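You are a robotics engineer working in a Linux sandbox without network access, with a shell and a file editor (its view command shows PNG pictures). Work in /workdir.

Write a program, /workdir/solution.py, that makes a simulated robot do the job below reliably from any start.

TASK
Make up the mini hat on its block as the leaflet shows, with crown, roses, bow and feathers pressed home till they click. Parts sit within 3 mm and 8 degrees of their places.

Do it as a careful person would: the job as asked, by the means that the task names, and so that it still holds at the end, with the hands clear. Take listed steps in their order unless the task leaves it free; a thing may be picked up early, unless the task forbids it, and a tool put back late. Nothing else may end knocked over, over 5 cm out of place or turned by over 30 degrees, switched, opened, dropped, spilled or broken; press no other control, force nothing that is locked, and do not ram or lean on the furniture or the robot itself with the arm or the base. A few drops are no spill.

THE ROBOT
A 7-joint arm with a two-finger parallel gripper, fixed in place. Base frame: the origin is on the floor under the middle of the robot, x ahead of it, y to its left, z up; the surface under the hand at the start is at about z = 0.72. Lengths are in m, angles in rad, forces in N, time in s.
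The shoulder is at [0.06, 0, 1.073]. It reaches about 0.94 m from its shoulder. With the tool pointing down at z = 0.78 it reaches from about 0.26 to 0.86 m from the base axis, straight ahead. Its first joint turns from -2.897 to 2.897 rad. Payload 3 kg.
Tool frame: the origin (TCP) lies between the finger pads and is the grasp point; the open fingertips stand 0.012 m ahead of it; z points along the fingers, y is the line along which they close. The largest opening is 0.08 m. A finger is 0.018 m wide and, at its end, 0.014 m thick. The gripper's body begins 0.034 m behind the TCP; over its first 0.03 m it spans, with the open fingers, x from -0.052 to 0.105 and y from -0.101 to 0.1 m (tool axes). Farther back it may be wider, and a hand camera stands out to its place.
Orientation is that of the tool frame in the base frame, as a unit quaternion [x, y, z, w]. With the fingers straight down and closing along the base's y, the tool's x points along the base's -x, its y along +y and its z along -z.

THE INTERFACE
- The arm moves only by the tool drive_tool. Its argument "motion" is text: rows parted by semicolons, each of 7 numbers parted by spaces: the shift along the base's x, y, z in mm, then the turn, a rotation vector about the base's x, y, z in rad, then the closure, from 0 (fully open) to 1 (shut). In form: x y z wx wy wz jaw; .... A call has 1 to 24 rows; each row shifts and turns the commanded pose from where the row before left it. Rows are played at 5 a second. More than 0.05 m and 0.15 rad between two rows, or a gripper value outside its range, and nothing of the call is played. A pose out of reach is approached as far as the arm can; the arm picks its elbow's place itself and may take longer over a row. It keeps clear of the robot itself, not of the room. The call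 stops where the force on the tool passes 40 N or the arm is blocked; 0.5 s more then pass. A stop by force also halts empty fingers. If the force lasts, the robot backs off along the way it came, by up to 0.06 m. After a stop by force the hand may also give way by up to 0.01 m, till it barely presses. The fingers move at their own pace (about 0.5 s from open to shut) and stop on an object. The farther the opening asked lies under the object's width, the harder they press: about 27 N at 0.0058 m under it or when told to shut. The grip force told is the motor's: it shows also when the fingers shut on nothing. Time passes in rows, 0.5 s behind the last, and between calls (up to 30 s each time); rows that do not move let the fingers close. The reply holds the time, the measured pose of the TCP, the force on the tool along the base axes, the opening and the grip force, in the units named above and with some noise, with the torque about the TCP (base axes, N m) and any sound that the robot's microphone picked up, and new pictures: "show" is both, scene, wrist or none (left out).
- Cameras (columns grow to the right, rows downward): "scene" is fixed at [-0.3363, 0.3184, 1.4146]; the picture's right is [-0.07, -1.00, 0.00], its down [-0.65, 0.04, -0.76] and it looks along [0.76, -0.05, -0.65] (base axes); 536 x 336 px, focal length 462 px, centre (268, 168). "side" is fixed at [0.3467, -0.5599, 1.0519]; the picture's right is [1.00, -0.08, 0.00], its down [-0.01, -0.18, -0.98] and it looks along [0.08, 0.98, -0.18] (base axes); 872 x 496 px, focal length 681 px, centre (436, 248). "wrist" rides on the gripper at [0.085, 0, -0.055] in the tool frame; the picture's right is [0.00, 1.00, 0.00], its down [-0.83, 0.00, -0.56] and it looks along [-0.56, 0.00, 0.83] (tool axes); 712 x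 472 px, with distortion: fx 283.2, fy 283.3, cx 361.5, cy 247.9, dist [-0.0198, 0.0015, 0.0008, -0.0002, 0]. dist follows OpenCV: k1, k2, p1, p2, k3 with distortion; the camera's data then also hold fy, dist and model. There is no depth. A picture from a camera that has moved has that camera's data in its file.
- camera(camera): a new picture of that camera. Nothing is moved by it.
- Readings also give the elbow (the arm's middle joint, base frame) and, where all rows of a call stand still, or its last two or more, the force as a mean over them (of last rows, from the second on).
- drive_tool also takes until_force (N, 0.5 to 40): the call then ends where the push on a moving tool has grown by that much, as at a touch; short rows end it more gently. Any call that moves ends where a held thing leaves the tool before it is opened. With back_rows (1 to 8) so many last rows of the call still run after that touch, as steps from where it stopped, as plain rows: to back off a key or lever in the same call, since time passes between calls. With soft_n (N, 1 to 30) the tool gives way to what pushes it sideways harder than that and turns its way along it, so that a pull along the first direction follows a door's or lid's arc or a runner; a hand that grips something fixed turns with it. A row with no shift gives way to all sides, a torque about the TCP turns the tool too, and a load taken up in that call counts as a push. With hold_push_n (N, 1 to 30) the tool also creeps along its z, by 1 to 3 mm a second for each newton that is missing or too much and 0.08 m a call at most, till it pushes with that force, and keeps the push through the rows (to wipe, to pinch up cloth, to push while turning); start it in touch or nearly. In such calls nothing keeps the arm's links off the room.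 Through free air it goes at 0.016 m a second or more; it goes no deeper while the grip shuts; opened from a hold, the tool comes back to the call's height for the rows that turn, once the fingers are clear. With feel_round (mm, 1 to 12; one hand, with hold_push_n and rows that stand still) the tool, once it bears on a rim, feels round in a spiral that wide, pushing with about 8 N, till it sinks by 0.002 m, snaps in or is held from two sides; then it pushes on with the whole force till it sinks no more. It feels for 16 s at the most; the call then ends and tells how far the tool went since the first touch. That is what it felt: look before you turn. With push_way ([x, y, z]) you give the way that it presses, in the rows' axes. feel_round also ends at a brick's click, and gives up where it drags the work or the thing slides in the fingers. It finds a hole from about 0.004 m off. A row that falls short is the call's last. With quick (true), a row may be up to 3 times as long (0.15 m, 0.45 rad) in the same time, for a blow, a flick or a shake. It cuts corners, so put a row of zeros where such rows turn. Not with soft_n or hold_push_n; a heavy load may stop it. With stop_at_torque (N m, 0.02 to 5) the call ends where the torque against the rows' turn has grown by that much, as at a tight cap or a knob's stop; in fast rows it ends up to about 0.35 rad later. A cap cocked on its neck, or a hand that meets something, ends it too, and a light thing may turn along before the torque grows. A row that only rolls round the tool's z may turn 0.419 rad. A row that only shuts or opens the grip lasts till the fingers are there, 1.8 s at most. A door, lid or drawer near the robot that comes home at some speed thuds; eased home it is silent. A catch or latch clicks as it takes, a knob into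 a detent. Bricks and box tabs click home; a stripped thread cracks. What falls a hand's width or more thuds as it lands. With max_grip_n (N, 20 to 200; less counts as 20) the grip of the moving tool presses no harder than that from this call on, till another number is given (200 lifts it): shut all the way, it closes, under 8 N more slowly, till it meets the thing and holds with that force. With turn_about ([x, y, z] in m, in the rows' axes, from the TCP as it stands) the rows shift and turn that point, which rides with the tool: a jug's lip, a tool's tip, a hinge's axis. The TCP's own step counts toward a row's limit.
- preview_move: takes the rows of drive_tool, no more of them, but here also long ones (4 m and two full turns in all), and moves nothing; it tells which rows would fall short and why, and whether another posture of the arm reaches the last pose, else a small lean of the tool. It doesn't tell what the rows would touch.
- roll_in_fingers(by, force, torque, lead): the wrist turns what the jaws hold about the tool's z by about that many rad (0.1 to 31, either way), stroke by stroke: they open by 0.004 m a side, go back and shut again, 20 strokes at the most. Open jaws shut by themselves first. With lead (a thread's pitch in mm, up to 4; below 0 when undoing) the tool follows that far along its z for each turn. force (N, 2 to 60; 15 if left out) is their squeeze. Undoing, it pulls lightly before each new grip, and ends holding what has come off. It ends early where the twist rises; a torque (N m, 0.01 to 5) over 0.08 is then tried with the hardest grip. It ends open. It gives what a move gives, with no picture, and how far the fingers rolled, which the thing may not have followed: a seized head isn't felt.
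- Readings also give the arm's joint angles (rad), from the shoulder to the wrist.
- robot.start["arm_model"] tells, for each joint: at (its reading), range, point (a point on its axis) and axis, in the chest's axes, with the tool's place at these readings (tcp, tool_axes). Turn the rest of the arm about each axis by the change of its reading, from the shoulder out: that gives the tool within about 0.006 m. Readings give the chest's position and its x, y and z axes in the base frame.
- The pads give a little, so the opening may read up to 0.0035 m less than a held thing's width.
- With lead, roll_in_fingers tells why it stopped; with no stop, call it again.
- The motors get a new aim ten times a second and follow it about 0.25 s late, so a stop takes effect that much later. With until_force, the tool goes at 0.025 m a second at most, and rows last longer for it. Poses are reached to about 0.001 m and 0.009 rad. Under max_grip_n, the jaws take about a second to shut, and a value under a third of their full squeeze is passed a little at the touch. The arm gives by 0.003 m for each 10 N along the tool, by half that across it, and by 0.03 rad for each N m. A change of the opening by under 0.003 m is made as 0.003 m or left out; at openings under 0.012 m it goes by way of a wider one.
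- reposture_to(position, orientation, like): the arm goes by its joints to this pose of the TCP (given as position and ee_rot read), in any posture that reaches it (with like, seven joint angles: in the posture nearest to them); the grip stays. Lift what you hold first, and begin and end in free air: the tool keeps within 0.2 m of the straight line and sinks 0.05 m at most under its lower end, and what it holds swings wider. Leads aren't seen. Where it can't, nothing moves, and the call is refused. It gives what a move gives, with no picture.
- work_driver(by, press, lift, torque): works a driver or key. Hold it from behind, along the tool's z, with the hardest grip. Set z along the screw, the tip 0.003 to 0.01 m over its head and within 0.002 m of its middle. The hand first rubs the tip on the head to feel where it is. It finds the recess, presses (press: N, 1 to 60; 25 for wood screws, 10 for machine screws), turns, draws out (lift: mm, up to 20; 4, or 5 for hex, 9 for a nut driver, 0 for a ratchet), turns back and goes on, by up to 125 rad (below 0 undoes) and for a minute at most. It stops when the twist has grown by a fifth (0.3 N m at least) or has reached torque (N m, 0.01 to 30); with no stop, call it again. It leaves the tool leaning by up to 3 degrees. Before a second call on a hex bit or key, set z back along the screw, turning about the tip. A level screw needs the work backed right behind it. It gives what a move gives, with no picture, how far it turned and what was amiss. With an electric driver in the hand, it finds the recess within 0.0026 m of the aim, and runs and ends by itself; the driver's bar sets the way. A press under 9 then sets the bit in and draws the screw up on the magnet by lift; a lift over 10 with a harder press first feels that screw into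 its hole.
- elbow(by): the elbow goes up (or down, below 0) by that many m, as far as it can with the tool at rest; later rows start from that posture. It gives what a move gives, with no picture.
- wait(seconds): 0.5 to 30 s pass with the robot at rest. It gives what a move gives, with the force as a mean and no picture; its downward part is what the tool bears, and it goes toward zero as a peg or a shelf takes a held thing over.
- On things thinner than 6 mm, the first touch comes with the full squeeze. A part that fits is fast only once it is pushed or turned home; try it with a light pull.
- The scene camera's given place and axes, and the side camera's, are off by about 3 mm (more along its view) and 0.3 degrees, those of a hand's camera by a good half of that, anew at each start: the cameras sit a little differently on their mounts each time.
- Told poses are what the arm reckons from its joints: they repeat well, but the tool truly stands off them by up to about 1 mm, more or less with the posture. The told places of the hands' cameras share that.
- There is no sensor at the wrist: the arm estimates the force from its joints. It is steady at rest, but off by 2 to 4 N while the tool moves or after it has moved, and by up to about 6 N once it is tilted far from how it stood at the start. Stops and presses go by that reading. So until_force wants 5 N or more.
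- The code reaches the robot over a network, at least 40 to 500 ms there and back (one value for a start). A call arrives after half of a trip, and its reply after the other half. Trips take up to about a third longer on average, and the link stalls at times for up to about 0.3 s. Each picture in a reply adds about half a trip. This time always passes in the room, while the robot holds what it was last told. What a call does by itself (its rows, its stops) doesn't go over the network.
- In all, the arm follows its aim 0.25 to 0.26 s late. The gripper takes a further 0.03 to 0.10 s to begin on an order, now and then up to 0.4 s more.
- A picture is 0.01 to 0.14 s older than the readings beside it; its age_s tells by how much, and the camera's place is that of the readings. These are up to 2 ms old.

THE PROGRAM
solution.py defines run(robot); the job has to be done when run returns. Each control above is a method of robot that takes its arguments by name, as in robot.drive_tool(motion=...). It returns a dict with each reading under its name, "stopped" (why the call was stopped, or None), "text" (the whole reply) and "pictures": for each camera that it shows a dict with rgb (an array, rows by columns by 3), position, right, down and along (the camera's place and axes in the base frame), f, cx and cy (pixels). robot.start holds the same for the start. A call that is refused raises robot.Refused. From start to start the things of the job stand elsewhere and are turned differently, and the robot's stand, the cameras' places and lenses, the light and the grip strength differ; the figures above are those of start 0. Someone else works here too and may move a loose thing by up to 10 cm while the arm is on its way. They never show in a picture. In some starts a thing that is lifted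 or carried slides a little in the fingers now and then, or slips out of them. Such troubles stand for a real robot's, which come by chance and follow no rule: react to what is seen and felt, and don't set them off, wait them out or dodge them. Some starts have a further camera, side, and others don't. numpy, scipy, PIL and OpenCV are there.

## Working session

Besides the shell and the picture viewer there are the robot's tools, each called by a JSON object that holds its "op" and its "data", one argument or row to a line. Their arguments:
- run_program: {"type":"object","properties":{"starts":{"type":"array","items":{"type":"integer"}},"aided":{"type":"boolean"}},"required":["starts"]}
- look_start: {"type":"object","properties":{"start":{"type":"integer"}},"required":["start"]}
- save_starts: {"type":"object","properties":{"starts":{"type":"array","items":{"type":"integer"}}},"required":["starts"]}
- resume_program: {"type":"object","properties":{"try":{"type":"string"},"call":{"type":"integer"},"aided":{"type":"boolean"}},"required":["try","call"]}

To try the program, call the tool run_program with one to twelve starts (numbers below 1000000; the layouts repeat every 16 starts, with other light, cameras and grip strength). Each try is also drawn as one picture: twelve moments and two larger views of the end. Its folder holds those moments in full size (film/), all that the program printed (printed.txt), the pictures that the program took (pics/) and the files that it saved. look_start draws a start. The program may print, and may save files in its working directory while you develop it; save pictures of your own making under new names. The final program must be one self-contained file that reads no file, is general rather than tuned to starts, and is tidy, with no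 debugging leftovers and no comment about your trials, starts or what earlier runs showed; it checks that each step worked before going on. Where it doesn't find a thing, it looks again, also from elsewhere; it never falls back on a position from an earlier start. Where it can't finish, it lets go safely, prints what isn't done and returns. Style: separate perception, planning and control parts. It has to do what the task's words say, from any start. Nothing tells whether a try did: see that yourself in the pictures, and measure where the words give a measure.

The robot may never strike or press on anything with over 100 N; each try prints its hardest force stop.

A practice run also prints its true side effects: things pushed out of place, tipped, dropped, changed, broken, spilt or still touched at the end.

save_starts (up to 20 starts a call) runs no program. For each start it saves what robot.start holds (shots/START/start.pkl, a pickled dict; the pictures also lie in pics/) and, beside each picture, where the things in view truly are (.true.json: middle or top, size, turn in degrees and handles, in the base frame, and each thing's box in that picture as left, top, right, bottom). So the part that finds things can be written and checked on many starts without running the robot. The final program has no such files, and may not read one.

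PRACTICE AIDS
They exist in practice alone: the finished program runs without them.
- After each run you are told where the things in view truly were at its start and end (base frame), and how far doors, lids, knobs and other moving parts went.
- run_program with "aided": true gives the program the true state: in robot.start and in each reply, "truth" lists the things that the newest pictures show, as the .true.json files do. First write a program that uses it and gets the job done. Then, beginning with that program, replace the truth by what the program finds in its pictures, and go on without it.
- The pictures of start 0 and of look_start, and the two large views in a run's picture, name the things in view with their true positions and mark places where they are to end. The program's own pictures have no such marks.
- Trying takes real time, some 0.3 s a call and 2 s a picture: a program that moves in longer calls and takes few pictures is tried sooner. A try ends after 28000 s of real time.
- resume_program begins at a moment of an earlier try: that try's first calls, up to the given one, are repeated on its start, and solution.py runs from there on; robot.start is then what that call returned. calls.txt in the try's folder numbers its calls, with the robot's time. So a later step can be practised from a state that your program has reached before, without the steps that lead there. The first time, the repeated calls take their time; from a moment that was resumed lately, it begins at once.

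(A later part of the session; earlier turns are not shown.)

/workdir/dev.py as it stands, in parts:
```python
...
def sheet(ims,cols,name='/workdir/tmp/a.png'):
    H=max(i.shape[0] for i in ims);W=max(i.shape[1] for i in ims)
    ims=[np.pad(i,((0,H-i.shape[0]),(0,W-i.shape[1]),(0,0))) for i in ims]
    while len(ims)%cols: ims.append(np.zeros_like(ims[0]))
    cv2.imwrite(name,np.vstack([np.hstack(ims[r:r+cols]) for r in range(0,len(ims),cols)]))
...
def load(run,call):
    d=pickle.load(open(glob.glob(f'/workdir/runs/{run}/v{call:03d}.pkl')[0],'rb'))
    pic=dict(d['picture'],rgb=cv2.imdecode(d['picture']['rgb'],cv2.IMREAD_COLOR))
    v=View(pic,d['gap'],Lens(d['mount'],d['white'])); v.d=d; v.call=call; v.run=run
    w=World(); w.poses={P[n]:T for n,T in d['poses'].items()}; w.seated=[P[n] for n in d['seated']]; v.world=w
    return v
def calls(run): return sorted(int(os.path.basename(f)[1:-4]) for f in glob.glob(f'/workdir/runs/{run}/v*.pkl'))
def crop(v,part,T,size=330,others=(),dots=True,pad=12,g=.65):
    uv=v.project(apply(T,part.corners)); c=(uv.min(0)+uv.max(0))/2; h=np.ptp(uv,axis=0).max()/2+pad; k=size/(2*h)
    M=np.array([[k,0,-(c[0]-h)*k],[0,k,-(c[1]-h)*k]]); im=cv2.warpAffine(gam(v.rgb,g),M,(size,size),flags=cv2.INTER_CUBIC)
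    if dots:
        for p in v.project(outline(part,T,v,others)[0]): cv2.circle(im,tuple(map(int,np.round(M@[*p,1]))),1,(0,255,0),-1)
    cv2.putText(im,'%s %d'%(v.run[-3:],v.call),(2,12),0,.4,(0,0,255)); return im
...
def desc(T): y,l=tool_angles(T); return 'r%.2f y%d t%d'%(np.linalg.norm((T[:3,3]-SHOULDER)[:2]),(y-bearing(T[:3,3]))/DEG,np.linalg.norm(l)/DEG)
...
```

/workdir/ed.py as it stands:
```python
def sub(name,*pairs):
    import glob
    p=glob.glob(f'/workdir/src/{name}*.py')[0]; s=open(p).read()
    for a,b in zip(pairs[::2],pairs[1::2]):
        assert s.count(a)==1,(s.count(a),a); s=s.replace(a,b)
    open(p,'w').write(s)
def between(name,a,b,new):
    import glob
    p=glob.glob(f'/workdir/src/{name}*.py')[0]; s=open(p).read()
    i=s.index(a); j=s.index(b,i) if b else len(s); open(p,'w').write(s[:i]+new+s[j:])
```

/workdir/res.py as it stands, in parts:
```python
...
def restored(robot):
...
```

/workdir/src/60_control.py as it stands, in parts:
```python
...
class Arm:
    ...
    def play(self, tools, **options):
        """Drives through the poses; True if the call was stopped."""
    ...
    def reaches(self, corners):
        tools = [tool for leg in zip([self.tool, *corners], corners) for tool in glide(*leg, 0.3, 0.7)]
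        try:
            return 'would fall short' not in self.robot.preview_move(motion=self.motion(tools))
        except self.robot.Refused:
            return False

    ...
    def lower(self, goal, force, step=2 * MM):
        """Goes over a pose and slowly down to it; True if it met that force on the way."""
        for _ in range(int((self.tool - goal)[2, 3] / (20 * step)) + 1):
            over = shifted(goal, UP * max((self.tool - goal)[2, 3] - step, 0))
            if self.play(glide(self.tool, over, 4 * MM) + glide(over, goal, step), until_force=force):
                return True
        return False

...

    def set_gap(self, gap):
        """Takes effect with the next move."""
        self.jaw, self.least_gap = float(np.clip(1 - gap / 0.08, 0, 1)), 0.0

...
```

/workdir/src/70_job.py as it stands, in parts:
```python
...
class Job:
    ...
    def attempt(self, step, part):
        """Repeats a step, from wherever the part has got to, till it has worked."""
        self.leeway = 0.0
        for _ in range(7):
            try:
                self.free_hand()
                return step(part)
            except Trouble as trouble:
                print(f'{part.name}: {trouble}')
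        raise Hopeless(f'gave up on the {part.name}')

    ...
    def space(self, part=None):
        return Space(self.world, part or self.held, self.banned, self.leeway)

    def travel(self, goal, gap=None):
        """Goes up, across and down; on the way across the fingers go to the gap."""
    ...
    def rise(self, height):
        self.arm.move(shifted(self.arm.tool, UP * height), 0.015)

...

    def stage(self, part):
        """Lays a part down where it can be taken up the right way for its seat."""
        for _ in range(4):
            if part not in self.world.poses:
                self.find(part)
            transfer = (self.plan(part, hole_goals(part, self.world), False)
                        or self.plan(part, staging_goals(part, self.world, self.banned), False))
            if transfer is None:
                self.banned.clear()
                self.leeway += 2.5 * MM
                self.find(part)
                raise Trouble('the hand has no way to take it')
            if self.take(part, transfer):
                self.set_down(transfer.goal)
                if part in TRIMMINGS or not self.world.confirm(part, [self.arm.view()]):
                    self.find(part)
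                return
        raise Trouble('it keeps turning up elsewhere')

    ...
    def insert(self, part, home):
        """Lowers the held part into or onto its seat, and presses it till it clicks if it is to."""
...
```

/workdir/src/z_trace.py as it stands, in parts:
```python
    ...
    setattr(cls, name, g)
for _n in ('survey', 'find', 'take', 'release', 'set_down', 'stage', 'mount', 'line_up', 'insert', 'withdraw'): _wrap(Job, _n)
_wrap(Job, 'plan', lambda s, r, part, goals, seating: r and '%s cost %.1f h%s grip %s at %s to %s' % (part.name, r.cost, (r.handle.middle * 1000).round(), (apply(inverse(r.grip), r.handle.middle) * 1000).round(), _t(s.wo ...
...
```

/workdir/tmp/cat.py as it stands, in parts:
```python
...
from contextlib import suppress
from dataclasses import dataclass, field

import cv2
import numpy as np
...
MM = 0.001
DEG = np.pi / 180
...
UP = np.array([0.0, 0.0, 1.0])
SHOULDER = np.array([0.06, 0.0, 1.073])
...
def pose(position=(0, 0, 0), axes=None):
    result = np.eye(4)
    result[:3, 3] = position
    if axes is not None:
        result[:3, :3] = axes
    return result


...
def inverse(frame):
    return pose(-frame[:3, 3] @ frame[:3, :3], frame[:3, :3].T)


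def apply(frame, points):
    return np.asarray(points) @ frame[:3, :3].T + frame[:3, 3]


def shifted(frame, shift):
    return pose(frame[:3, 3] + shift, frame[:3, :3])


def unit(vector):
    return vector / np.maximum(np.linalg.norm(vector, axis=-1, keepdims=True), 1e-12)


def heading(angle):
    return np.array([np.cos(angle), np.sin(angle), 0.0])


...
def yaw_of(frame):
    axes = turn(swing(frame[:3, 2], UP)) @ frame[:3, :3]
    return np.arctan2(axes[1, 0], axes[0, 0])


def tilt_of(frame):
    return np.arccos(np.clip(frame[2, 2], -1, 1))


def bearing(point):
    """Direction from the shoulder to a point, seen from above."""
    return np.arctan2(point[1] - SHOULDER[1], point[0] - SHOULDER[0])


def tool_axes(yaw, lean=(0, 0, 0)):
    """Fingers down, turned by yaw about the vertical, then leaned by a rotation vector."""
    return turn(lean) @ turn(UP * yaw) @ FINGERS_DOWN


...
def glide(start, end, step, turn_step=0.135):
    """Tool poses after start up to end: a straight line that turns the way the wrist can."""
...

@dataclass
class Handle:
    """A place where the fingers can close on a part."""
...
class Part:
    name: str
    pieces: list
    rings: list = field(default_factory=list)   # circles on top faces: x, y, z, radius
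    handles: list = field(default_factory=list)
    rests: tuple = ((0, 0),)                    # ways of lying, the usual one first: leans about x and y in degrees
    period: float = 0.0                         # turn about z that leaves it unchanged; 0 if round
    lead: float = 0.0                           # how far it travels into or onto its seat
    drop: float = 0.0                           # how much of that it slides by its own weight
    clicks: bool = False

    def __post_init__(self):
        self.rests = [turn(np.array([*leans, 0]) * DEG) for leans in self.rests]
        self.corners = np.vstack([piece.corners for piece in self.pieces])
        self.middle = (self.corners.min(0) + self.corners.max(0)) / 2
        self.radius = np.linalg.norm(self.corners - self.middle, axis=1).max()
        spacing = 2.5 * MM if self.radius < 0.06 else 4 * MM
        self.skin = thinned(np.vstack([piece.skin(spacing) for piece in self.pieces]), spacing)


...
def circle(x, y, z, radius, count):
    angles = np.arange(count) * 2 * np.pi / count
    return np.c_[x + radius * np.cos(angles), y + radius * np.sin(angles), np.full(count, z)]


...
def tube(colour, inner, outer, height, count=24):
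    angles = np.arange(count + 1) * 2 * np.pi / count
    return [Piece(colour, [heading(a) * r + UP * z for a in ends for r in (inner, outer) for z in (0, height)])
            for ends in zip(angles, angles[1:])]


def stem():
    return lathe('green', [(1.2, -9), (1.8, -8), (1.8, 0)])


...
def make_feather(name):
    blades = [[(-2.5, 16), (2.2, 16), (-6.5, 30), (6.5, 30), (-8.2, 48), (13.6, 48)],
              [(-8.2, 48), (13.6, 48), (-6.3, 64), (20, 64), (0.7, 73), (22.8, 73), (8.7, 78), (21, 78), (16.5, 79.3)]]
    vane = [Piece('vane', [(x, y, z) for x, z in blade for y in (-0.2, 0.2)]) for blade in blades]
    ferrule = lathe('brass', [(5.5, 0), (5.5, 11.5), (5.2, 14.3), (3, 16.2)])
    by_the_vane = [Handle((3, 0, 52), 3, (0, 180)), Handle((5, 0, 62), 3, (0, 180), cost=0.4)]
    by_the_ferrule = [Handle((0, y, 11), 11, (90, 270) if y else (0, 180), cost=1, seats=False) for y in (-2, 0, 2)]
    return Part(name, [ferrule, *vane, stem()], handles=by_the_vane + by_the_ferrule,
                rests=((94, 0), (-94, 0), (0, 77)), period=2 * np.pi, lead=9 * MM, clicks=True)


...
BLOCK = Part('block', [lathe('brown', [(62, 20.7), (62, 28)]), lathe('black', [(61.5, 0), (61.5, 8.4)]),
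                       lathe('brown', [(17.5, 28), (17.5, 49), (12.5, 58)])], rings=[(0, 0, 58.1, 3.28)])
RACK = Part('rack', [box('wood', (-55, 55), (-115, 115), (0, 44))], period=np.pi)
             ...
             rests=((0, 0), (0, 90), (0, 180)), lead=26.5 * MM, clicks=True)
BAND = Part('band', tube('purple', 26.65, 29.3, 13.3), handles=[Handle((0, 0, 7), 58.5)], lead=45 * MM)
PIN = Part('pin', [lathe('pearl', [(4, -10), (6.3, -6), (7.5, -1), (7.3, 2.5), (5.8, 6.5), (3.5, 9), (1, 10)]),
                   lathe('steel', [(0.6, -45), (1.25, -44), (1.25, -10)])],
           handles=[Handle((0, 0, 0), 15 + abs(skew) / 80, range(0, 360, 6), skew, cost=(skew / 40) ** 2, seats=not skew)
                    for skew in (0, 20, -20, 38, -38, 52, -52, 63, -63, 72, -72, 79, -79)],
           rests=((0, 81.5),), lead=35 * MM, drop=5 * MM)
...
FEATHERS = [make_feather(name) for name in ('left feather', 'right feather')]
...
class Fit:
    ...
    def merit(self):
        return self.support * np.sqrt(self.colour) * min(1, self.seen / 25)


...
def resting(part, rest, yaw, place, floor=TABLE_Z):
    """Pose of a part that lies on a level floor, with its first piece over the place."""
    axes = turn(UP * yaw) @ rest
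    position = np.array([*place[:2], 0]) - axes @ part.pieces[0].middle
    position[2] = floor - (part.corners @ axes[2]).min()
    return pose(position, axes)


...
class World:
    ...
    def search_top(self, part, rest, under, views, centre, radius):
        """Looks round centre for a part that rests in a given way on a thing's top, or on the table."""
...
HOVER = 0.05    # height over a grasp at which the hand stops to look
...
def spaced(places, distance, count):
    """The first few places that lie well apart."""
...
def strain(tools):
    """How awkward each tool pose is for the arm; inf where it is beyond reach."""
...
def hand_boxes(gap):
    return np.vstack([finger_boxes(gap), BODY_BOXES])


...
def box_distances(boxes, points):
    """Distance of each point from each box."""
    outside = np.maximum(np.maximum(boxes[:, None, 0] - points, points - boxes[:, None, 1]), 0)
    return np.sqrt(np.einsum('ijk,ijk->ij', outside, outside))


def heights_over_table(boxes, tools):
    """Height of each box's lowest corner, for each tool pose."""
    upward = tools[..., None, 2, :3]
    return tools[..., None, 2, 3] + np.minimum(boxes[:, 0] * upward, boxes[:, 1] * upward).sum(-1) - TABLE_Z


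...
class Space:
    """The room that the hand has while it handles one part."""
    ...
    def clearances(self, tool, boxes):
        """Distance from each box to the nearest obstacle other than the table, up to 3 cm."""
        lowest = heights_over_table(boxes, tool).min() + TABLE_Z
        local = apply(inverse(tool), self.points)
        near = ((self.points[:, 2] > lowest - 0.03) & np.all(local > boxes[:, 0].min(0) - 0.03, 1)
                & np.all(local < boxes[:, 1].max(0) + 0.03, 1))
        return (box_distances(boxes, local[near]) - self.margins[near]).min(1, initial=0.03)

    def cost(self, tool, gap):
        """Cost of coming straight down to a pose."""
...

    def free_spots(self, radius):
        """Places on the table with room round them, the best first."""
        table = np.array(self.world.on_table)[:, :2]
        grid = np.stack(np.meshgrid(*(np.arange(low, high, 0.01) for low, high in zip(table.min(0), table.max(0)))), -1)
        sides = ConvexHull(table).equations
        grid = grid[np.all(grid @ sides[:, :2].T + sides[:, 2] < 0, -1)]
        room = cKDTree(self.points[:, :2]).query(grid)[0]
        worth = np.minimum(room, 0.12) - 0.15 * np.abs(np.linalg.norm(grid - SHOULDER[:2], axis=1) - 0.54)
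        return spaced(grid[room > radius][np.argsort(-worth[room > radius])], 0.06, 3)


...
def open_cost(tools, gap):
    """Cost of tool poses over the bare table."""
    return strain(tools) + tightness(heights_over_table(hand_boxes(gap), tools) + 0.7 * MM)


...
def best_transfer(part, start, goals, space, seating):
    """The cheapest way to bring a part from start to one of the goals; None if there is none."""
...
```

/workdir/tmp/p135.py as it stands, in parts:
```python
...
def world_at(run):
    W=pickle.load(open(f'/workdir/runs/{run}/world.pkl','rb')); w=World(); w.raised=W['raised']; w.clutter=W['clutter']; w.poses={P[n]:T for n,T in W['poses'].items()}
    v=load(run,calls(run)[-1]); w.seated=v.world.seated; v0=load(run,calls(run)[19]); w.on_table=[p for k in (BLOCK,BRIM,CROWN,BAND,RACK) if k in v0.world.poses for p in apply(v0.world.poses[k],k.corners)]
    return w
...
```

```bash
cd /workdir && grep -h "find_again.*feather True" runs/0*/log.txt | grep -v 't0.0\]' | sed 's/.*True//' | awk '{print $5,$(NF-1)}' | sort | uniq -c | sort -k1nr | head -20; grep -il feather runs/0*/log.txt | wc -l; cat src/t_drop.py | head -31 | cut -c1-200; cat tmp/p135.py | head -30
```

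```text
     42 t94.0] t94
     11 t77.0] t125
      8 t77.0] t94
      7 t94.0] t98
      2 t77.0] t119
      2 t94.0] t119
      1 t94.0] t97
96

def _work(self):
    arm, world = self.arm, self.world
    rng = np.random.default_rng(int(abs(arm.tool[0, 3]) * 1e4))
    self.survey()
    spots = Space(world).free_spots(0.03)
    for k, part in enumerate(rng.permutation(TRIMMINGS)):
        try:
            start = world.poses[part]
            tr = self.plan(part, [(shifted(start, UP * 0.05), 0)], True)
            if not tr or not self.take(part, tr): continue
            tool = arm.tool
            if k % 2:
                goal = shifted(tool, UP * rng.uniform(0.0, 0.04) + heading(rng.uniform(0, 6.3)) * rng.uniform(0.003, 0.03))
            else:
                goal = shifted(tool, UP * rng.uniform(0.0, 0.03)); goal[:2, 3] = spots[k // 2 % len(spots)]
                goal[:3, :3] = turn(heading(rng.uniform(0, 6.3)) * rng.uniform(0, 0.15)) @ goal[:3, :3]
            self.travel(goal)
            at = apply(arm.tool @ self.in_hand, part.middle)
            arm.open(arm.gap + 0.008); self.held = None; del world.poses[part]
            arm.play([arm.tool] * 5)
            _say('DROP', part.name, at.round(3))
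            at[2] = 0.74
            views = self.look_round(at, 3, part)
            key = _NAMES.get(part.name, part.name.split()[-1])
            for t in _state['truth']:
                if key in t['name'] and t['tilt'] > 8: _say('   LIES', t['name'], t['centre'], t['yaw'], t['tilt'], t['foot_top_z'])
        except Trouble as e:
            _say('trouble', e)
    self.withdraw()
Job.work = _work
import sys; sys.path.insert(0,'/workdir')
from dev import *
def world_at(run):
    W=pickle.load(open(f'/workdir/runs/{run}/world.pkl','rb')); w=World(); w.raised=W['raised']; w.clutter=W['clutter']; w.poses={P[n]:T for n,T in W['poses'].items()}
    v=load(run,calls(run)[-1]); w.seated=v.world.seated; v0=load(run,calls(run)[19]); w.on_table=[p for k in (BLOCK,BRIM,CROWN,BAND,RACK) if k in v0.world.poses for p in apply(v0.world.poses[k],k.corners)]
    return w
if __name__=='__main__':
  run='050_start135'; w=world_at(run); T=w.poses[BAND]; print(T[:3,3],np.linalg.norm((T[:3,3]-SHOULDER)[:2]))
  for lee in (0,.005,.015):
    t=best_transfer(BAND,T,[(T,0)],Space(w,BAND,(),lee),False); print(lee,t and (t.cost,desc(T@t.grip)))
  w2=World(); w2.poses={BAND:T}; t=best_transfer(BAND,T,[(T,0)],Space(w2,BAND),False); print('bare',t and (t.cost,desc(T@t.grip)))
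  v=load(run,calls(run)[-1]); im=gam(v.rgb).copy()
  for p in v.project(w.clutter[::3]): cv2.circle(im,tuple(map(int,p)),0,(0,0,255))
  v=load(run,calls(run)[-3]); sheet([im,gam(v.rgb)],2)
```

```bash
cd /workdir && grep -h "LIES hat feather" runs/0*/log.txt | sort -u | cut -c1-100; grep -l "t77.0\].*t125\|t77.0\].*t119\|t94.0\].*t119\|t94.0\].*t9[78]" runs/0*/log.txt;  grep -h "find_again.*feather True.*t1[12][59]" runs/0*/log.txt | cut -c1-130 | awk 'NR%4==1'
```

```text
   LIES hat feather [0.144, 0.544, 0.724] 98.0 94 [0.715, 0.734]
   LIES hat feather [0.204, 0.496, 0.724] -13.0 94 [0.715, 0.734]
   LIES hat feather [0.237, 0.455, 0.724] 35.0 94 [0.715, 0.734]
   LIES hat feather [0.416, 0.543, 0.725] -90.0 94 [0.716, 0.734]
   LIES hat feather [0.471, 0.684, 0.724] 106.0 94 [0.715, 0.734]
   LIES hat feather [0.478, 0.368, 0.771] -113.0 77 [0.744, 0.797]
   LIES hat feather [0.484, 0.372, 0.768] -129.0 94 [0.759, 0.778]
   LIES hat feather [0.501, 0.395, 0.771] -101.0 77 [0.744, 0.798]
   LIES hat feather [0.505, 0.399, 0.769] -125.0 94 [0.76, 0.778]
   LIES hat feather [0.529, 0.451, 0.725] -98.0 94 [0.716, 0.734]
   LIES hat feather [0.595, 0.359, 0.77] -40.0 77 [0.744, 0.796]
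   LIES hat feather [0.596, 0.36, 0.77] -39.0 77 [0.744, 0.796]
   LIES hat feather [0.611, 0.388, 0.725] -94.0 94 [0.716, 0.734]
   LIES hat feather [0.712, 0.295, 0.748] -173.0 107 [0.718, 0.777]
   LIES hat feather [0.712, 0.295, 0.748] -177.0 107 [0.718, 0.777]
   LIES hat feather [0.903, 0.063, 0.005] 31.0 94 [-0.004, 0.014]
runs/042_start13/log.txt
runs/045_start125/log.txt
runs/045_start126/log.txt
runs/050_start128/log.txt
  find_again right feather True [760.2 233.6 768.8 y-85.6 t77.0] err(-7.0 -15.1 13.6) true y144 t125 (20.6s)
  find_again right feather True [760.5 233.8 768.8 y-85.6 t77.0] err(-6.8 -15.0 13.6) true y144 t125 (25.7s)
  find_again right feather True [760.5 233.7 769.0 y-85.4 t77.0] err(-6.6 -15.0 13.8) true y144 t125 (22.5s)
  find_again right feather True [-127.3 752.0 725.8 y-56.0 t77.0] err(-538.3 412.2 -19.4) true y4 t119 (15.8s)
```

```bash
cd /workdir && python - <<'EOF'
from ed import *
sub('10', """    handles: list = field(default_factory=list)
""", """    handles: list = field(default_factory=list)
    flats: tuple = ()                           # spots by which a fingertip can drag it while it lies flat
""", """    return Part(name, [ferrule, *vane, stem()], handles=by_the_vane + by_the_ferrule,
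""", """    return Part(name, [ferrule, *vane, stem()], handles=by_the_vane + by_the_ferrule, flats=((3, 0, 45), (8, 0, 62)),
""", """BAND = Part('band', tube('purple', 26.65, 29.3, 13.3), handles=[Handle((0, 0, 7), 58.5)], lead=45 * MM)
""", """BAND = Part('band', tube('purple', 26.65, 29.3, 13.3), handles=[Handle((0, 0, 7), 58.5)],
            flats=circle(0, 0, 13.3, 26, 24), lead=45 * MM)
""")
between('50', "    def free_spots(self, radius):", "@dataclass\nclass Transfer", '''    def openness(self, places):
        """How good places on the table are for the hand to work at."""
        sides = ConvexHull(np.array(self.world.on_table)[:, :2]).equations
        beyond = np.maximum((places @ sides[:, :2].T + sides[:, 2]).max(-1), 0)
        room = cKDTree(self.points[:, :2]).query(places)[0]
        return np.minimum(room, 0.12) - 0.15 * np.abs(np.linalg.norm(places - SHOULDER[:2], axis=1) - 0.54) - 10 * beyond

    def free_spots(self, radius):
        """Places on the table with room round them, the best first."""
        table = np.array(self.world.on_table)[:, :2]
        grid = np.stack(np.meshgrid(*(np.arange(low, high, 0.01) for low, high in zip(table.min(0), table.max(0)))), -1)
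        grid = grid[cKDTree(self.points[:, :2]).query(grid)[0] > radius]
        return spaced(grid[np.argsort(-self.openness(grid))], 0.06, 3)

    def drags(self, part):
        """Ways for a fingertip to drag a flat part into the open, the best first: a tool pose and a shift."""
        def room(shift):
            return beside.query((skin + shift)[:, :2], distance_upper_bound=4 * MM)[0].clip(0, 4 * MM).min()

        frame = self.world.poses[part]
        skin, place = apply(frame, part.skin), apply(frame, part.handles[-1].middle)
        beside = cKDTree(self.points[abs(self.points[:, 2] - skin[:, 2].min() - 0.01) < 8 * MM, :2])
        shifts = np.array([heading(angle * DEG) * length for angle in range(0, 360, 15) for length in (0.03, 0.06, 0.09)])
        gains = self.openness((place + shifts)[:, :2]) - self.openness(place[None, :2])
        tools = sorted((tool for spot in part.flats for tool in fingertip_poses(apply(frame, np.array(spot) * MM))
                        if np.isfinite(strain(tool))), key=strain)
        tools = list(islice((tool for tool in tools if np.isfinite(self.cost(tool, 0.0))), 40))
        for shift in shifts[np.argsort(-gains)][:np.sum(gains > 0)]:
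            steps = np.outer(np.linspace(0, 1, 7)[1:], shift)
            if min(map(room, steps)) > room(0.0) - MM:
                for tool in tools:
                    if all(np.isfinite(self.cost(shifted(tool, step), 0.0)) for step in steps):
                        yield tool, shift


def fingertip_poses(point):
    """Tool poses that set the lowest edge of the shut fingertips on a point."""
    outward = bearing(point)
    for lean, yaws in ((0, range(-90, 151, 20)), (25, (0,)), (35, (0,)), (42, (0,)), (48, (0,)), (54, (0,))):
        for yaw in yaws:
            axes = tool_axes(outward + yaw * DEG, heading(outward - np.pi / 2) * lean * DEG)
            yield pose(point - axes @ (8 * MM * (lean > 0), 0, 11 * MM), axes)


''')
sub('00', "from dataclasses import dataclass, field\n", "from dataclasses import dataclass, field\nfrom itertools import islice\n")
sub('60', '''    def set_gap(self, gap):''', '''    def drag(self, shift):
        """Slides what lies under the fingertips along, under a light push."""
        self.play(glide(self.tool, shifted(self.tool, shift), 4 * MM), hold_push_n=4, push_way=[0, 0, -1])

    def set_gap(self, gap):''')
sub('70', '''    def stage(self, part):''', '''    def drag_out(self, part):
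        """Drags a flat part that the fingers can't get round into the open, if there is a way."""
        for tool, shift in islice(self.space(part).drags(part), 10):
            if self.arm.reaches([shifted(tool, UP * 0.1), tool, shifted(tool, shift)]):
                self.travel(shifted(tool, UP * 0.02), MM)
                self.arm.lower(shifted(tool, -UP * 4 * MM), 5, 1.5 * MM)
                self.arm.drag(shift)
                self.world.poses[part] = shifted(self.world.poses[part], shift)
                return self.rise(HOVER)

    def stage(self, part):''', """                self.banned.clear()
                self.leeway += 2.5 * MM
""", """                self.banned.clear()
                self.drag_out(part)
                self.leeway += 2.5 * MM
""")
EOF
sed -i "s/'set_down', 'stage',/'set_down', 'drag_out', 'stage',/" src/z_trace.py
cat > tmp/dr.py <<'EOF'
import sys; sys.path.insert(0,'/workdir'); sys.path.insert(0,'/workdir/tmp')
from dev import *
from p135 import world_at
a=tool_axes(0,heading(-np.pi/2)*.7); print(a.round(2))
for run,part in (('050_start135',BAND),('050_start141',FEATHERS[1]),('050_start129',FEATHERS[1]),('050_start131',FEATHERS[1]),('050_start136',FEATHERS[1])):
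    w=world_at(run); T=w.poses[part]; t=time.time()
    r=list(islice(Space(w,part).drags(part),3)); print(run,T[:3,3]*1000,tilt_of(T)/DEG,[(desc(a),s*1000) for a,s in r],time.time()-t)
    if r: w.poses[part]=shifted(T,r[0][1]); T=w.poses[part]; tr=best_transfer(part,T,[(T,0)],Space(w,part),False); print('   then',tr and tr.cost)
EOF
python tmp/dr.py
```

```text
[[-0.76 -0.    0.64]
 [ 0.    1.    0.  ]
 [-0.64  0.   -0.76]]
050_start135 [421.64 834.67 720.  ] 0.0 [] 0.19383502006530762
050_start141 [548.4  135.22 725.79] 76.99999999999999 [('r0.54 y49 t0', array([-42.43,  42.43,   0.  ])), ('r0.54 y70 t0', array([-42.43,  42.43,   0.  ])), ('r0.53 y89 t0', array([-42.43,  42.43,   0.  ]))] 1.208916425704956
   then 0.9505194705656556
050_start129 [207.81 568.57 726.02] 94.05752782576394 [('r0.61 y50 t0', array([ 15.53, -57.96,   0.  ])), ('r0.61 y29 t0', array([ 15.53, -57.96,   0.  ])), ('r0.61 y70 t0', array([ 15.53, -57.96,   0.  ]))] 0.32158470153808594
   then 2.2306783600978504
050_start131 [399.47 263.78 758.29] 94.0 [] 0.39465832710266113
050_start136 [676.13 371.27 725.79] 76.99999999999999 [] 0.22243881225585938
```

```bash
cd /workdir && python - <<'EOF'
from ed import *
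between('50', "def fingertip_poses(point):", "@dataclass\nclass Transfer", '''def fingertip_poses(point):
    """Tool poses that set the lowest edge of the shut fingertips on a point: upright, or leaning to reach far."""
    outward = bearing(point)
    for yaw, lean in [(yaw, 0) for yaw in range(-90, 151, 20)] + [(180, lean) for lean in range(18, 55, 6)]:
        axes = tool_axes(outward + yaw * DEG, heading(outward - np.pi / 2) * lean * DEG)
        yield pose(point - axes @ (-8 * MM * (lean > 0), 0, 11 * MM), axes)


''')
EOF
cat >> tmp/dr.py <<'EOF'
for run,part in (('050_start131',FEATHERS[1]),('050_start136',FEATHERS[1])):
    w=world_at(run); T=w.poses[part]; sp=Space(w,part)
    print([sum(np.isfinite(sp.cost(t,0.0)) for t in fingertip_poses(apply(T,np.array(s)*MM))) for s in part.flats], {p.name:(F[:3,3]*1000).round() for p,F in w.poses.items() if p in (BLOCK,RACK,PIN)},yaw_of(T)/DEG)
EOF
python tmp/dr.py; grep "find_again right feather True" runs/050_start136/log.txt | cut -c1-130
```

```text
[[-0.76 -0.    0.64]
 [ 0.    1.    0.  ]
 [-0.64  0.   -0.76]]
050_start135 [421.64 834.67 720.  ] 0.0 [] 0.19456720352172852
050_start141 [548.4  135.22 725.79] 76.99999999999999 [('r0.54 y49 t0', array([-42.43,  42.43,   0.  ])), ('r0.54 y70 t0', array([-42.43,  42.43,   0.  ])), ('r0.53 y89 t0', array([-42.43,  42.43,   0.  ]))] 1.19865083694458
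   then 0.9505194705656556
050_start129 [207.81 568.57 726.02] 94.05752782576394 [('r0.61 y50 t0', array([ 15.53, -57.96,   0.  ])), ('r0.61 y29 t0', array([ 15.53, -57.96,   0.  ])), ('r0.61 y70 t0', array([ 15.53, -57.96,   0.  ]))] 0.3385007381439209
   then 2.2306783600978504
050_start131 [399.47 263.78 758.29] 94.0 [] 0.36270618438720703
050_start136 [676.13 371.27 725.79] 76.99999999999999 [('r0.74 y180 t24', array([ 45.  , -77.94,   0.  ])), ('r0.74 y180 t24', array([ 30.  , -51.96,   0.  ])), ('r0.74 y180 t24', array([ 15.  , -25.98,   0.  ]))] 0.5646717548370361
   then 0.6965431405695569
[np.int64(0), np.int64(0)] {'block': array([445., 291., 720.]), 'rack': array([565., 161., 720.]), 'pin': array([552., 394., 728.])} 165.1944172997518
[np.int64(0), np.int64(2)] {'block': array([429., 316., 721.]), 'rack': array([603., 241., 720.]), 'pin': array([460., 106., 728.])} -46.29014960110494
  find_again right feather True [688.1 356.8 725.8 y125.1 t77.0] err(-32.5 44.2 2.6) true y25 t94 (18.8s)
  find_again right feather True [679.3 372.0 726.2 y24.9 t94.0] err(0.7 1.2 -0.2) true y25 t94 (12.1s)
  find_again right feather True [680.3 373.7 726.2 y22.0 t94.0] err(0.2 1.9 -0.2) true y25 t94 (11.3s)
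  find_again right feather True [678.9 372.3 726.2 y24.7 t94.0] err(0.1 1.5 -0.2) true y25 t94 (7.3s)
  find_again right feather True [678.6 371.6 726.2 y25.3 t94.0] err(0.2 1.1 -0.2) true y25 t94 (6.9s)
  find_again right feather True [679.3 372.8 726.2 y23.8 t94.0] err(0.2 1.7 -0.2) true y25 t94 (9.3s)
  find_again right feather True [676.1 371.7 725.8 y-46.5 t77.0] err(0.8 3.6 2.6) true y25 t94 (8.8s)
```

```bash
cd /workdir && cat > tmp/dr2.py <<'EOF'
import sys; sys.path.insert(0,'/workdir'); sys.path.insert(0,'/workdir/tmp')
from dev import *
from p135 import world_at
w=world_at('050_start135'); T=w.poses[BAND]; sp=Space(w,BAND)
pts=apply(T,BAND.flats*MM); p=pts[np.argmin(np.linalg.norm(pts-SHOULDER,axis=1))]
for t in list(fingertip_poses(p))[-5:]:
    along=t[:3,2]; wr=t[:3,3]-.207*along-SHOULDER; wr=wr-.088*unit(wr-wr@along*along)
    print(desc(t),strain(t),np.linalg.norm(wr),sp.cost(t,0.0),heights_over_table(hand_boxes(0),t).round(3))
for run,cs in (('050_start141',(484,487,490)),('050_start136',None)):
    cs=cs or calls(run)[-3:]
    vs=[load(run,c) for c in cs]; w=vs[-1].world; part=FEATHERS[1]; c=apply(w.poses[part],part.middle)
    for rest in part.rests:
        f=w.search_top(part,rest,None,vs,c,.2); print(run,f.pose[:3,3]*1000,yaw_of(f.pose)/DEG,tilt_of(f.pose)/DEG,f.support,f.colour,f.seen,f.merit())
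EOF
python tmp/dr2.py; grep -m5 'would fall short\|preview short' runs/050_start135/log.txt | cut -c1-200
```

```text
r0.89 y180 t29 inf 0.7309131233847581 inf [0.01 0.03 0.01 0.03 0.04 0.06 0.04 0.08 0.09]
r0.88 y180 t36 inf 0.7222760141971902 inf [0.01 0.03 0.01 0.03 0.04 0.06 0.03 0.08 0.08]
r0.88 y180 t41 3.551408884538425 0.7168187398926736 inf [0.01 0.03 0.01 0.03 0.04 0.05 0.03 0.08 0.07]
r0.88 y180 t48 3.5051641459336573 0.7146743555195376 inf [0.01 0.02 0.01 0.02 0.03 0.04 0.02 0.07 0.06]
r0.88 y180 t54 3.841135298405053 0.7158961226148034 inf [0.01 0.02 0.01 0.02 0.03 0.04 0.01 0.07 0.04]
050_start141 [0. 0. 0.] 0.0 0.0 0.0 0.0 0 0.0
050_start141 [0. 0. 0.] 0.0 0.0 0.0 0.0 0 0.0
050_start141 [547.62 135.08 725.79] 91.02667625787386 76.99999999999999 0.42525294084772697 0.7829803921568628 200 0.3762900795838451
050_start136 [684.28 360.47 726.21] -161.13759703521086 94.0 0.4372681886306346 0.5250827603768781 231 0.31685587446819313
050_start136 [673.94 379.06 726.21] -148.56052630620323 94.0 0.45456599824528704 0.5705717581150108 238 0.3433618836941728
050_start136 [691.36 363.77 725.79] 127.42061499450112 76.99999999999999 0.4900750049947553 0.6511826953003425 252 0.39547039575745185
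```

```bash
cd /workdir && cat > tmp/dr3.py <<'EOF'
import sys; sys.path.insert(0,'/workdir'); sys.path.insert(0,'/workdir/tmp')
from dev import *
from p135 import world_at
w=world_at('050_start135'); T=w.poses[BAND]; sp=Space(w,BAND)
pts=apply(T,BAND.flats*MM); p=pts[np.argmin(np.linalg.norm(pts-SHOULDER,axis=1))]
t=list(fingertip_poses(p))[-2]; print(sp.clearances(t,hand_boxes(0))*1000, [(q.name,(F[:3,3]*1000).round()) for q,F in w.poses.items()])
ims=[]; part=FEATHERS[1]
for run,cs,T in (('050_start141',(484,487,490),resting(part,part.rests[0],-12*DEG,(.549,.141))),('050_start136',None,resting(part,part.rests[0],25*DEG,(.676,.378)))):
    for c in cs or calls(run)[-3:]:
        v=load(run,c); ims.append(crop(v,part,T,380,dots=False,pad=25))
sheet(ims,3)
EOF
python tmp/dr3.py
```

```text
[30.   30.   30.   30.   25.06 -3.   30.   30.   24.43] [('rack', array([589., 240., 720.])), ('block', array([377., 399., 720.])), ('brim', array([377., 399., 748.])), ('crown', array([377., 399., 752.])), ('band', array([422., 835., 720.])), ('left feather', array([598., 335., 764.])), ('right feather', array([653., 311., 764.])), ('red rose', array([580., 146., 764.])), ('pink rose', array([549., 225., 764.])), ('yellow rose', array([525., 171., 764.])), ('bow', array([604., 201., 764.])), ('pin', array([417., 243., 728.]))]
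```

View /workdir/tmp/a.png

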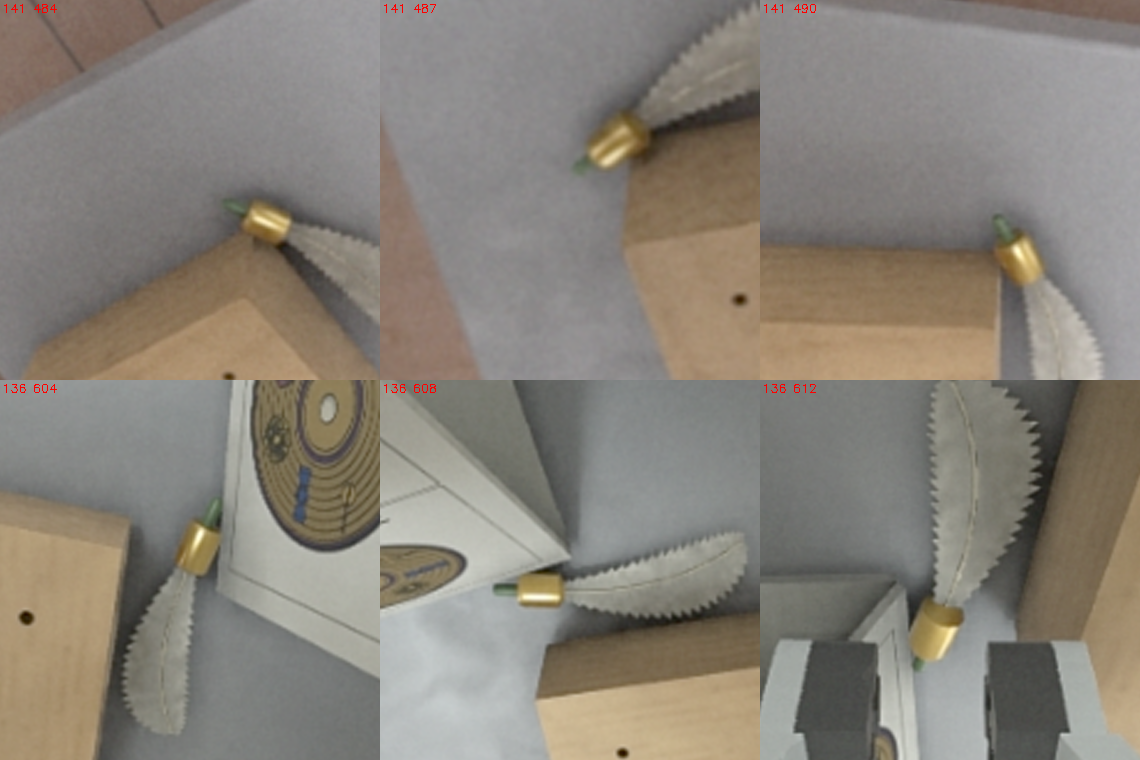

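```bash
cd /workdir && cat > tmp/dr3.py <<'EOF'
import sys; sys.path.insert(0,'/workdir'); sys.path.insert(0,'/workdir/tmp')
from dev import *
from p135 import world_at
w=world_at('050_start135'); T=w.poses[BAND]; sp=Space(w,BAND)
pts=apply(T,BAND.flats*MM); p=pts[np.argmin(np.linalg.norm(pts-SHOULDER,axis=1))]
t=list(fingertip_poses(p))[-2]; d=box_distances(hand_boxes(0),apply(inverse(t),sp.points)).min(0); print((sp.points[d<.008]*1000).round(), t[:3,3]*1000)
im=np.full((700,900,3),255,np.uint8)
def px(q): return (int(450-(q[1]-.55)*900),int(350-(q[0]-.45)*900))
for q in sp.points: cv2.circle(im,px(q),1,(int(np.clip((q[2]-.72)*900,0,255)),0,255-int(np.clip((q[2]-.72)*900,0,255))),-1)
for q in apply(T,BAND.skin): cv2.circle(im,px(q),1,(0,160,0),-1)
for lo,hi in hand_boxes(0):
    c=apply(t,np.array(np.meshgrid(*zip(lo,hi))).reshape(3,-1).T); cv2.polylines(im,[cv2.convexHull(np.array([px(q) for q in c]))],True,(0,0,0))
cv2.imwrite('/workdir/tmp/a.png',im)
EOF
python tmp/dr3.py
```

```text
[[450. 694. 780.]
 [446. 696. 778.]
 [448. 697. 782.]
 [448. 700. 785.]
 [450. 701. 789.]
 [455. 690. 781.]
 [451. 694. 781.]
 [453. 695. 785.]
 [452. 696. 785.]
 [450. 698. 786.]
 [451. 701. 791.]
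 [455. 701. 795.]
 [454. 705. 799.]
 [456. 689. 781.]
 [457. 691. 784.]
 [457. 692. 786.]
 [459. 695. 792.]
 [455. 699. 792.]
 [458. 699. 795.]
 [457. 703. 800.]
 [456. 705. 801.]
 [458. 707. 805.]
 [459. 710. 811.]
 [458. 711. 811.]
 [459. 713. 815.]
 [461. 692. 791.]
 [465. 693. 797.]
 [463. 695. 797.]
 [461. 701. 802.]
 [461. 704. 806.]
 [461. 706. 809.]
 [461. 708. 811.]
 [464. 709. 816.]
 [462. 713. 818.]
 [462. 715. 820.]
 [460. 718. 822.]
 [463. 718. 825.]
 [466. 692. 797.]
 [469. 692. 801.]
 [467. 695. 802.]
 [469. 696. 805.]
 [468. 700. 809.]
 [468. 702. 812.]
 [467. 706. 815.]
 [469. 708. 820.]
 [466. 712. 821.]
 [467. 714. 825.]
 [466. 717. 827.]
 [469. 716. 831.]
 [470. 721. 837.]
 [470. 693. 803.]
 [473. 693. 806.]
 [471. 707. 820.]
 [471. 710. 825.]
 [475. 713. 832.]
 [471. 715. 831.]
 [472. 718. 836.]
 [475. 719. 840.]
 [470. 722. 839.]
 [472. 722. 840.]
 [476. 689. 805.]
 [476. 713. 835.]
 [477. 715. 837.]
 [477. 717. 840.]
 [477. 717. 841.]
 [478. 720. 845.]
 [477. 720. 844.]
 [472. 688. 776.]
 [480. 696. 798.]
 [480. 704. 812.]] [407.52 809.56 746.61]
```

View /workdir/tmp/a.png

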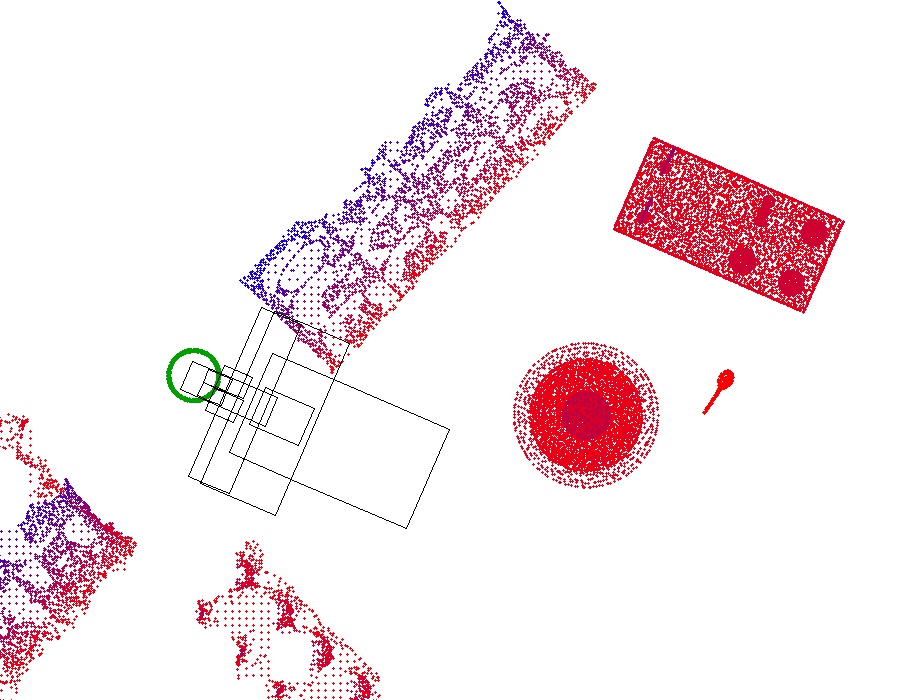

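```bash
cd /workdir && python - <<'EOF'
from ed import *
between('50', "def fingertip_poses(point):", "@dataclass\nclass Transfer", '''def fingertip_poses(point):
    """Tool poses, upright or leaning to reach far, that set the lowest place of the shut fingertips on a point."""
    outward = bearing(point)
    for lean in (0, 18, 30, 42, 48):
        for yaw in range(-120, 201, 20):
            axes = tool_axes(outward + yaw * DEG, heading(outward - np.pi / 2) * lean * DEG)
            lowest = np.array([*np.clip(-10 * axes[2, :2], -1, 1) * (8, 12), 11]) * MM
            yield pose(point - axes @ lowest, axes)


''')
sub('50', """        tools = sorted((tool for spot in part.flats for tool in fingertip_poses(apply(frame, np.array(spot) * MM))
                        if np.isfinite(strain(tool))), key=strain)
        tools = list(islice((tool for tool in tools if np.isfinite(self.cost(tool, 0.0))), 40))
""", """        tools = np.array([tool for spot in part.flats for tool in fingertip_poses(apply(frame, np.array(spot) * MM))])
        costs = open_cost(shifted_all(tools), 0.0)
        tools = tools[np.argsort(costs)[:np.isfinite(costs).sum()]]
        tools = list(islice((tool for tool in tools if np.isfinite(self.cost(tool, 0.0))), 40))
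""".replace("shifted_all(tools)","tools"))
sub('70', "        for tool, shift in islice(self.space(part).drags(part), 10):", "        for tool, shift in islice(self.space(part).drags(part), 10 * bool(len(part.flats))):")
EOF
python tmp/dr.py
```

```text
[[-0.76 -0.    0.64]
 [ 0.    1.    0.  ]
 [-0.64  0.   -0.76]]
050_start135 [421.64 834.67 720.  ] 0.0 [] 0.19279718399047852
050_start141 [548.4  135.22 725.79] 76.99999999999999 [('r0.54 y40 t0', array([-42.43,  42.43,   0.  ])), ('r0.54 y60 t0', array([-42.43,  42.43,   0.  ])), ('r0.54 y79 t0', array([-42.43,  42.43,   0.  ]))] 1.4308769702911377
   then 0.9505194705656556
050_start129 [207.81 568.57 726.02] 94.05752782576394 [('r0.60 y40 t0', array([ 15.53, -57.96,   0.  ])), ('r0.60 y60 t0', array([ 15.53, -57.96,   0.  ])), ('r0.60 y20 t0', array([ 15.53, -57.96,   0.  ]))] 0.14542818069458008
   then 2.2306783600978504
050_start131 [399.47 263.78 758.29] 94.0 [] 0.6789369583129883
050_start136 [676.13 371.27 725.79] 76.99999999999999 [] 0.4204895496368408
[np.int64(0), np.int64(0)] {'block': array([445., 291., 720.]), 'rack': array([565., 161., 720.]), 'pin': array([552., 394., 728.])} 165.1944172997518
[np.int64(0), np.int64(3)] {'block': array([429., 316., 721.]), 'rack': array([603., 241., 720.]), 'pin': array([460., 106., 728.])} -46.29014960110494
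```

```bash
cd /workdir && cat > tmp/dr3.py <<'EOF'
import sys; sys.path.insert(0,'/workdir'); sys.path.insert(0,'/workdir/tmp')
from dev import *
from p135 import world_at
w=world_at('050_start135'); T=w.poses[BAND]; sp=Space(w,BAND)
pts=apply(T,BAND.flats*MM)
R=[(t,p) for p in pts for t in fingertip_poses(p) if np.isfinite(open_cost(t,0.0))]
for t,p in R: print(desc(t),'%.1f'%strain(t),(sp.clearances(t,hand_boxes(0)).min()*1000).round(1), sp.cost(t,0.0))
print(sp.openness(np.array([T[:2,3]+d*unit(SHOULDER-T[:3,3])[:2] for d in (0,.03,.06,.09)])))
EOF
python tmp/dr3.py | head -40
```

```text
r0.89 y159 t48 3.7 -3.0 inf
r0.88 y180 t48 3.7 -3.0 inf
r0.88 y180 t41 3.6 -3.0 inf
r0.88 y159 t48 3.5 -3.0 inf
r0.88 y180 t48 3.5 -3.0 inf
r0.88 y180 t41 3.6 -3.0 inf
r0.88 y159 t48 3.5 -3.0 inf
r0.88 y180 t48 3.5 -3.0 inf
r0.89 y159 t48 3.7 -3.0 inf
r0.88 y180 t48 3.7 -3.0 inf
[-0.63 -0.35 -0.08  0.04]
```

```bash
cd /workdir && python - <<'EOF'
from ed import *
sub('70', "10 * bool(len(part.flats))):", "10):", """                self.drag_out(part)
""", """                if len(part.flats):
                    self.drag_out(part)
""", "        for _ in range(7):\n            try:", "        for _ in range(9):\n            try:")
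EOF
cat > tmp/e4.py <<'EOF'
def run(robot):
    j=restored(robot)
    j.world.on_table+=[np.array([.273,.527,.72])+heading(a)*.08 for a in range(7)]+[np.array([.393,.62,.72]),np.array([.646,.394,.72])]
    j.attempt(j.mount,FEATHERS[1])
EOF
python res.py 050_start141 474 tmp/e4.py
```

```text
(no output)
```

{"op": "resume_program", "data": {
  "try": "050_start141",
  "call": 474,
  "aided": true
}}

```text
start 141: the program ran to its end; ended at 1148 s after 120 calls; force stops 0; side effects: none; picture: runs/055_start141/film.png
truly, at the start (base frame, m): hat block middle [0.529, 0.336, 0.749], turned 113.0 degrees; straw hat brim middle [0.273, 0.527, 0.729], turned 136.0 degrees; hat band middle [0.393, 0.62, 0.726], turned -99.0 degrees; pearl hatpin middle [0.799, 0.259, 0.725], turned -156.0 degrees; straw hat crown middle [0.646, 0.394, 0.743], turned 141.0 degrees; hat feather middle [0.709, 0.276, 0.799], turned -39.0 degrees; hat rose middle [0.637, 0.104, 0.769], turned -39.0 degrees; hat rose middle [0.628, 0.188, 0.769], turned -39.0 degrees; hat rose middle [0.59, 0.141, 0.769], turned -39.0 degrees; hat bow middle [0.674, 0.15, 0.768], turned -39.0 degrees; hat feather middle [0.756, 0.239, 0.799], turned -39.0 degrees; trimmings block middle [0.67, 0.192, 0.742], turned -39.0 degrees
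truly, at the end (base frame, m): hat block middle [0.529, 0.336, 0.749], turned 113.0 degrees; straw hat brim middle [0.528, 0.336, 0.757], turned 37.0 degrees; hat band middle [0.528, 0.335, 0.759], turned -120.0 degrees; pearl hatpin middle [0.799, 0.259, 0.725], turned -156.0 degrees; straw hat crown middle [0.528, 0.336, 0.775], turned 119.0 degrees; hat feather middle [0.55, 0.39, 0.798], turned 36.0 degrees; hat rose middle [0.496, 0.295, 0.767], turned -165.0 degrees; hat rose middle [0.539, 0.285, 0.767], turned 37.0 degrees; hat rose middle [0.574, 0.312, 0.767], turned 38.0 degrees; hat bow middle [0.576, 0.356, 0.766], turned -143.0 degrees; hat feather middle [0.482, 0.338, 0.798], turned 37.0 degrees; mini hat leaflet middle [0.685, 0.572, 0.853], turned -45.0 degrees; trimmings block middle [0.672, 0.191, 0.742], turned -40.0 degrees
right feather: the hand has no way to take it
right feather: the hand has no way to take it
```

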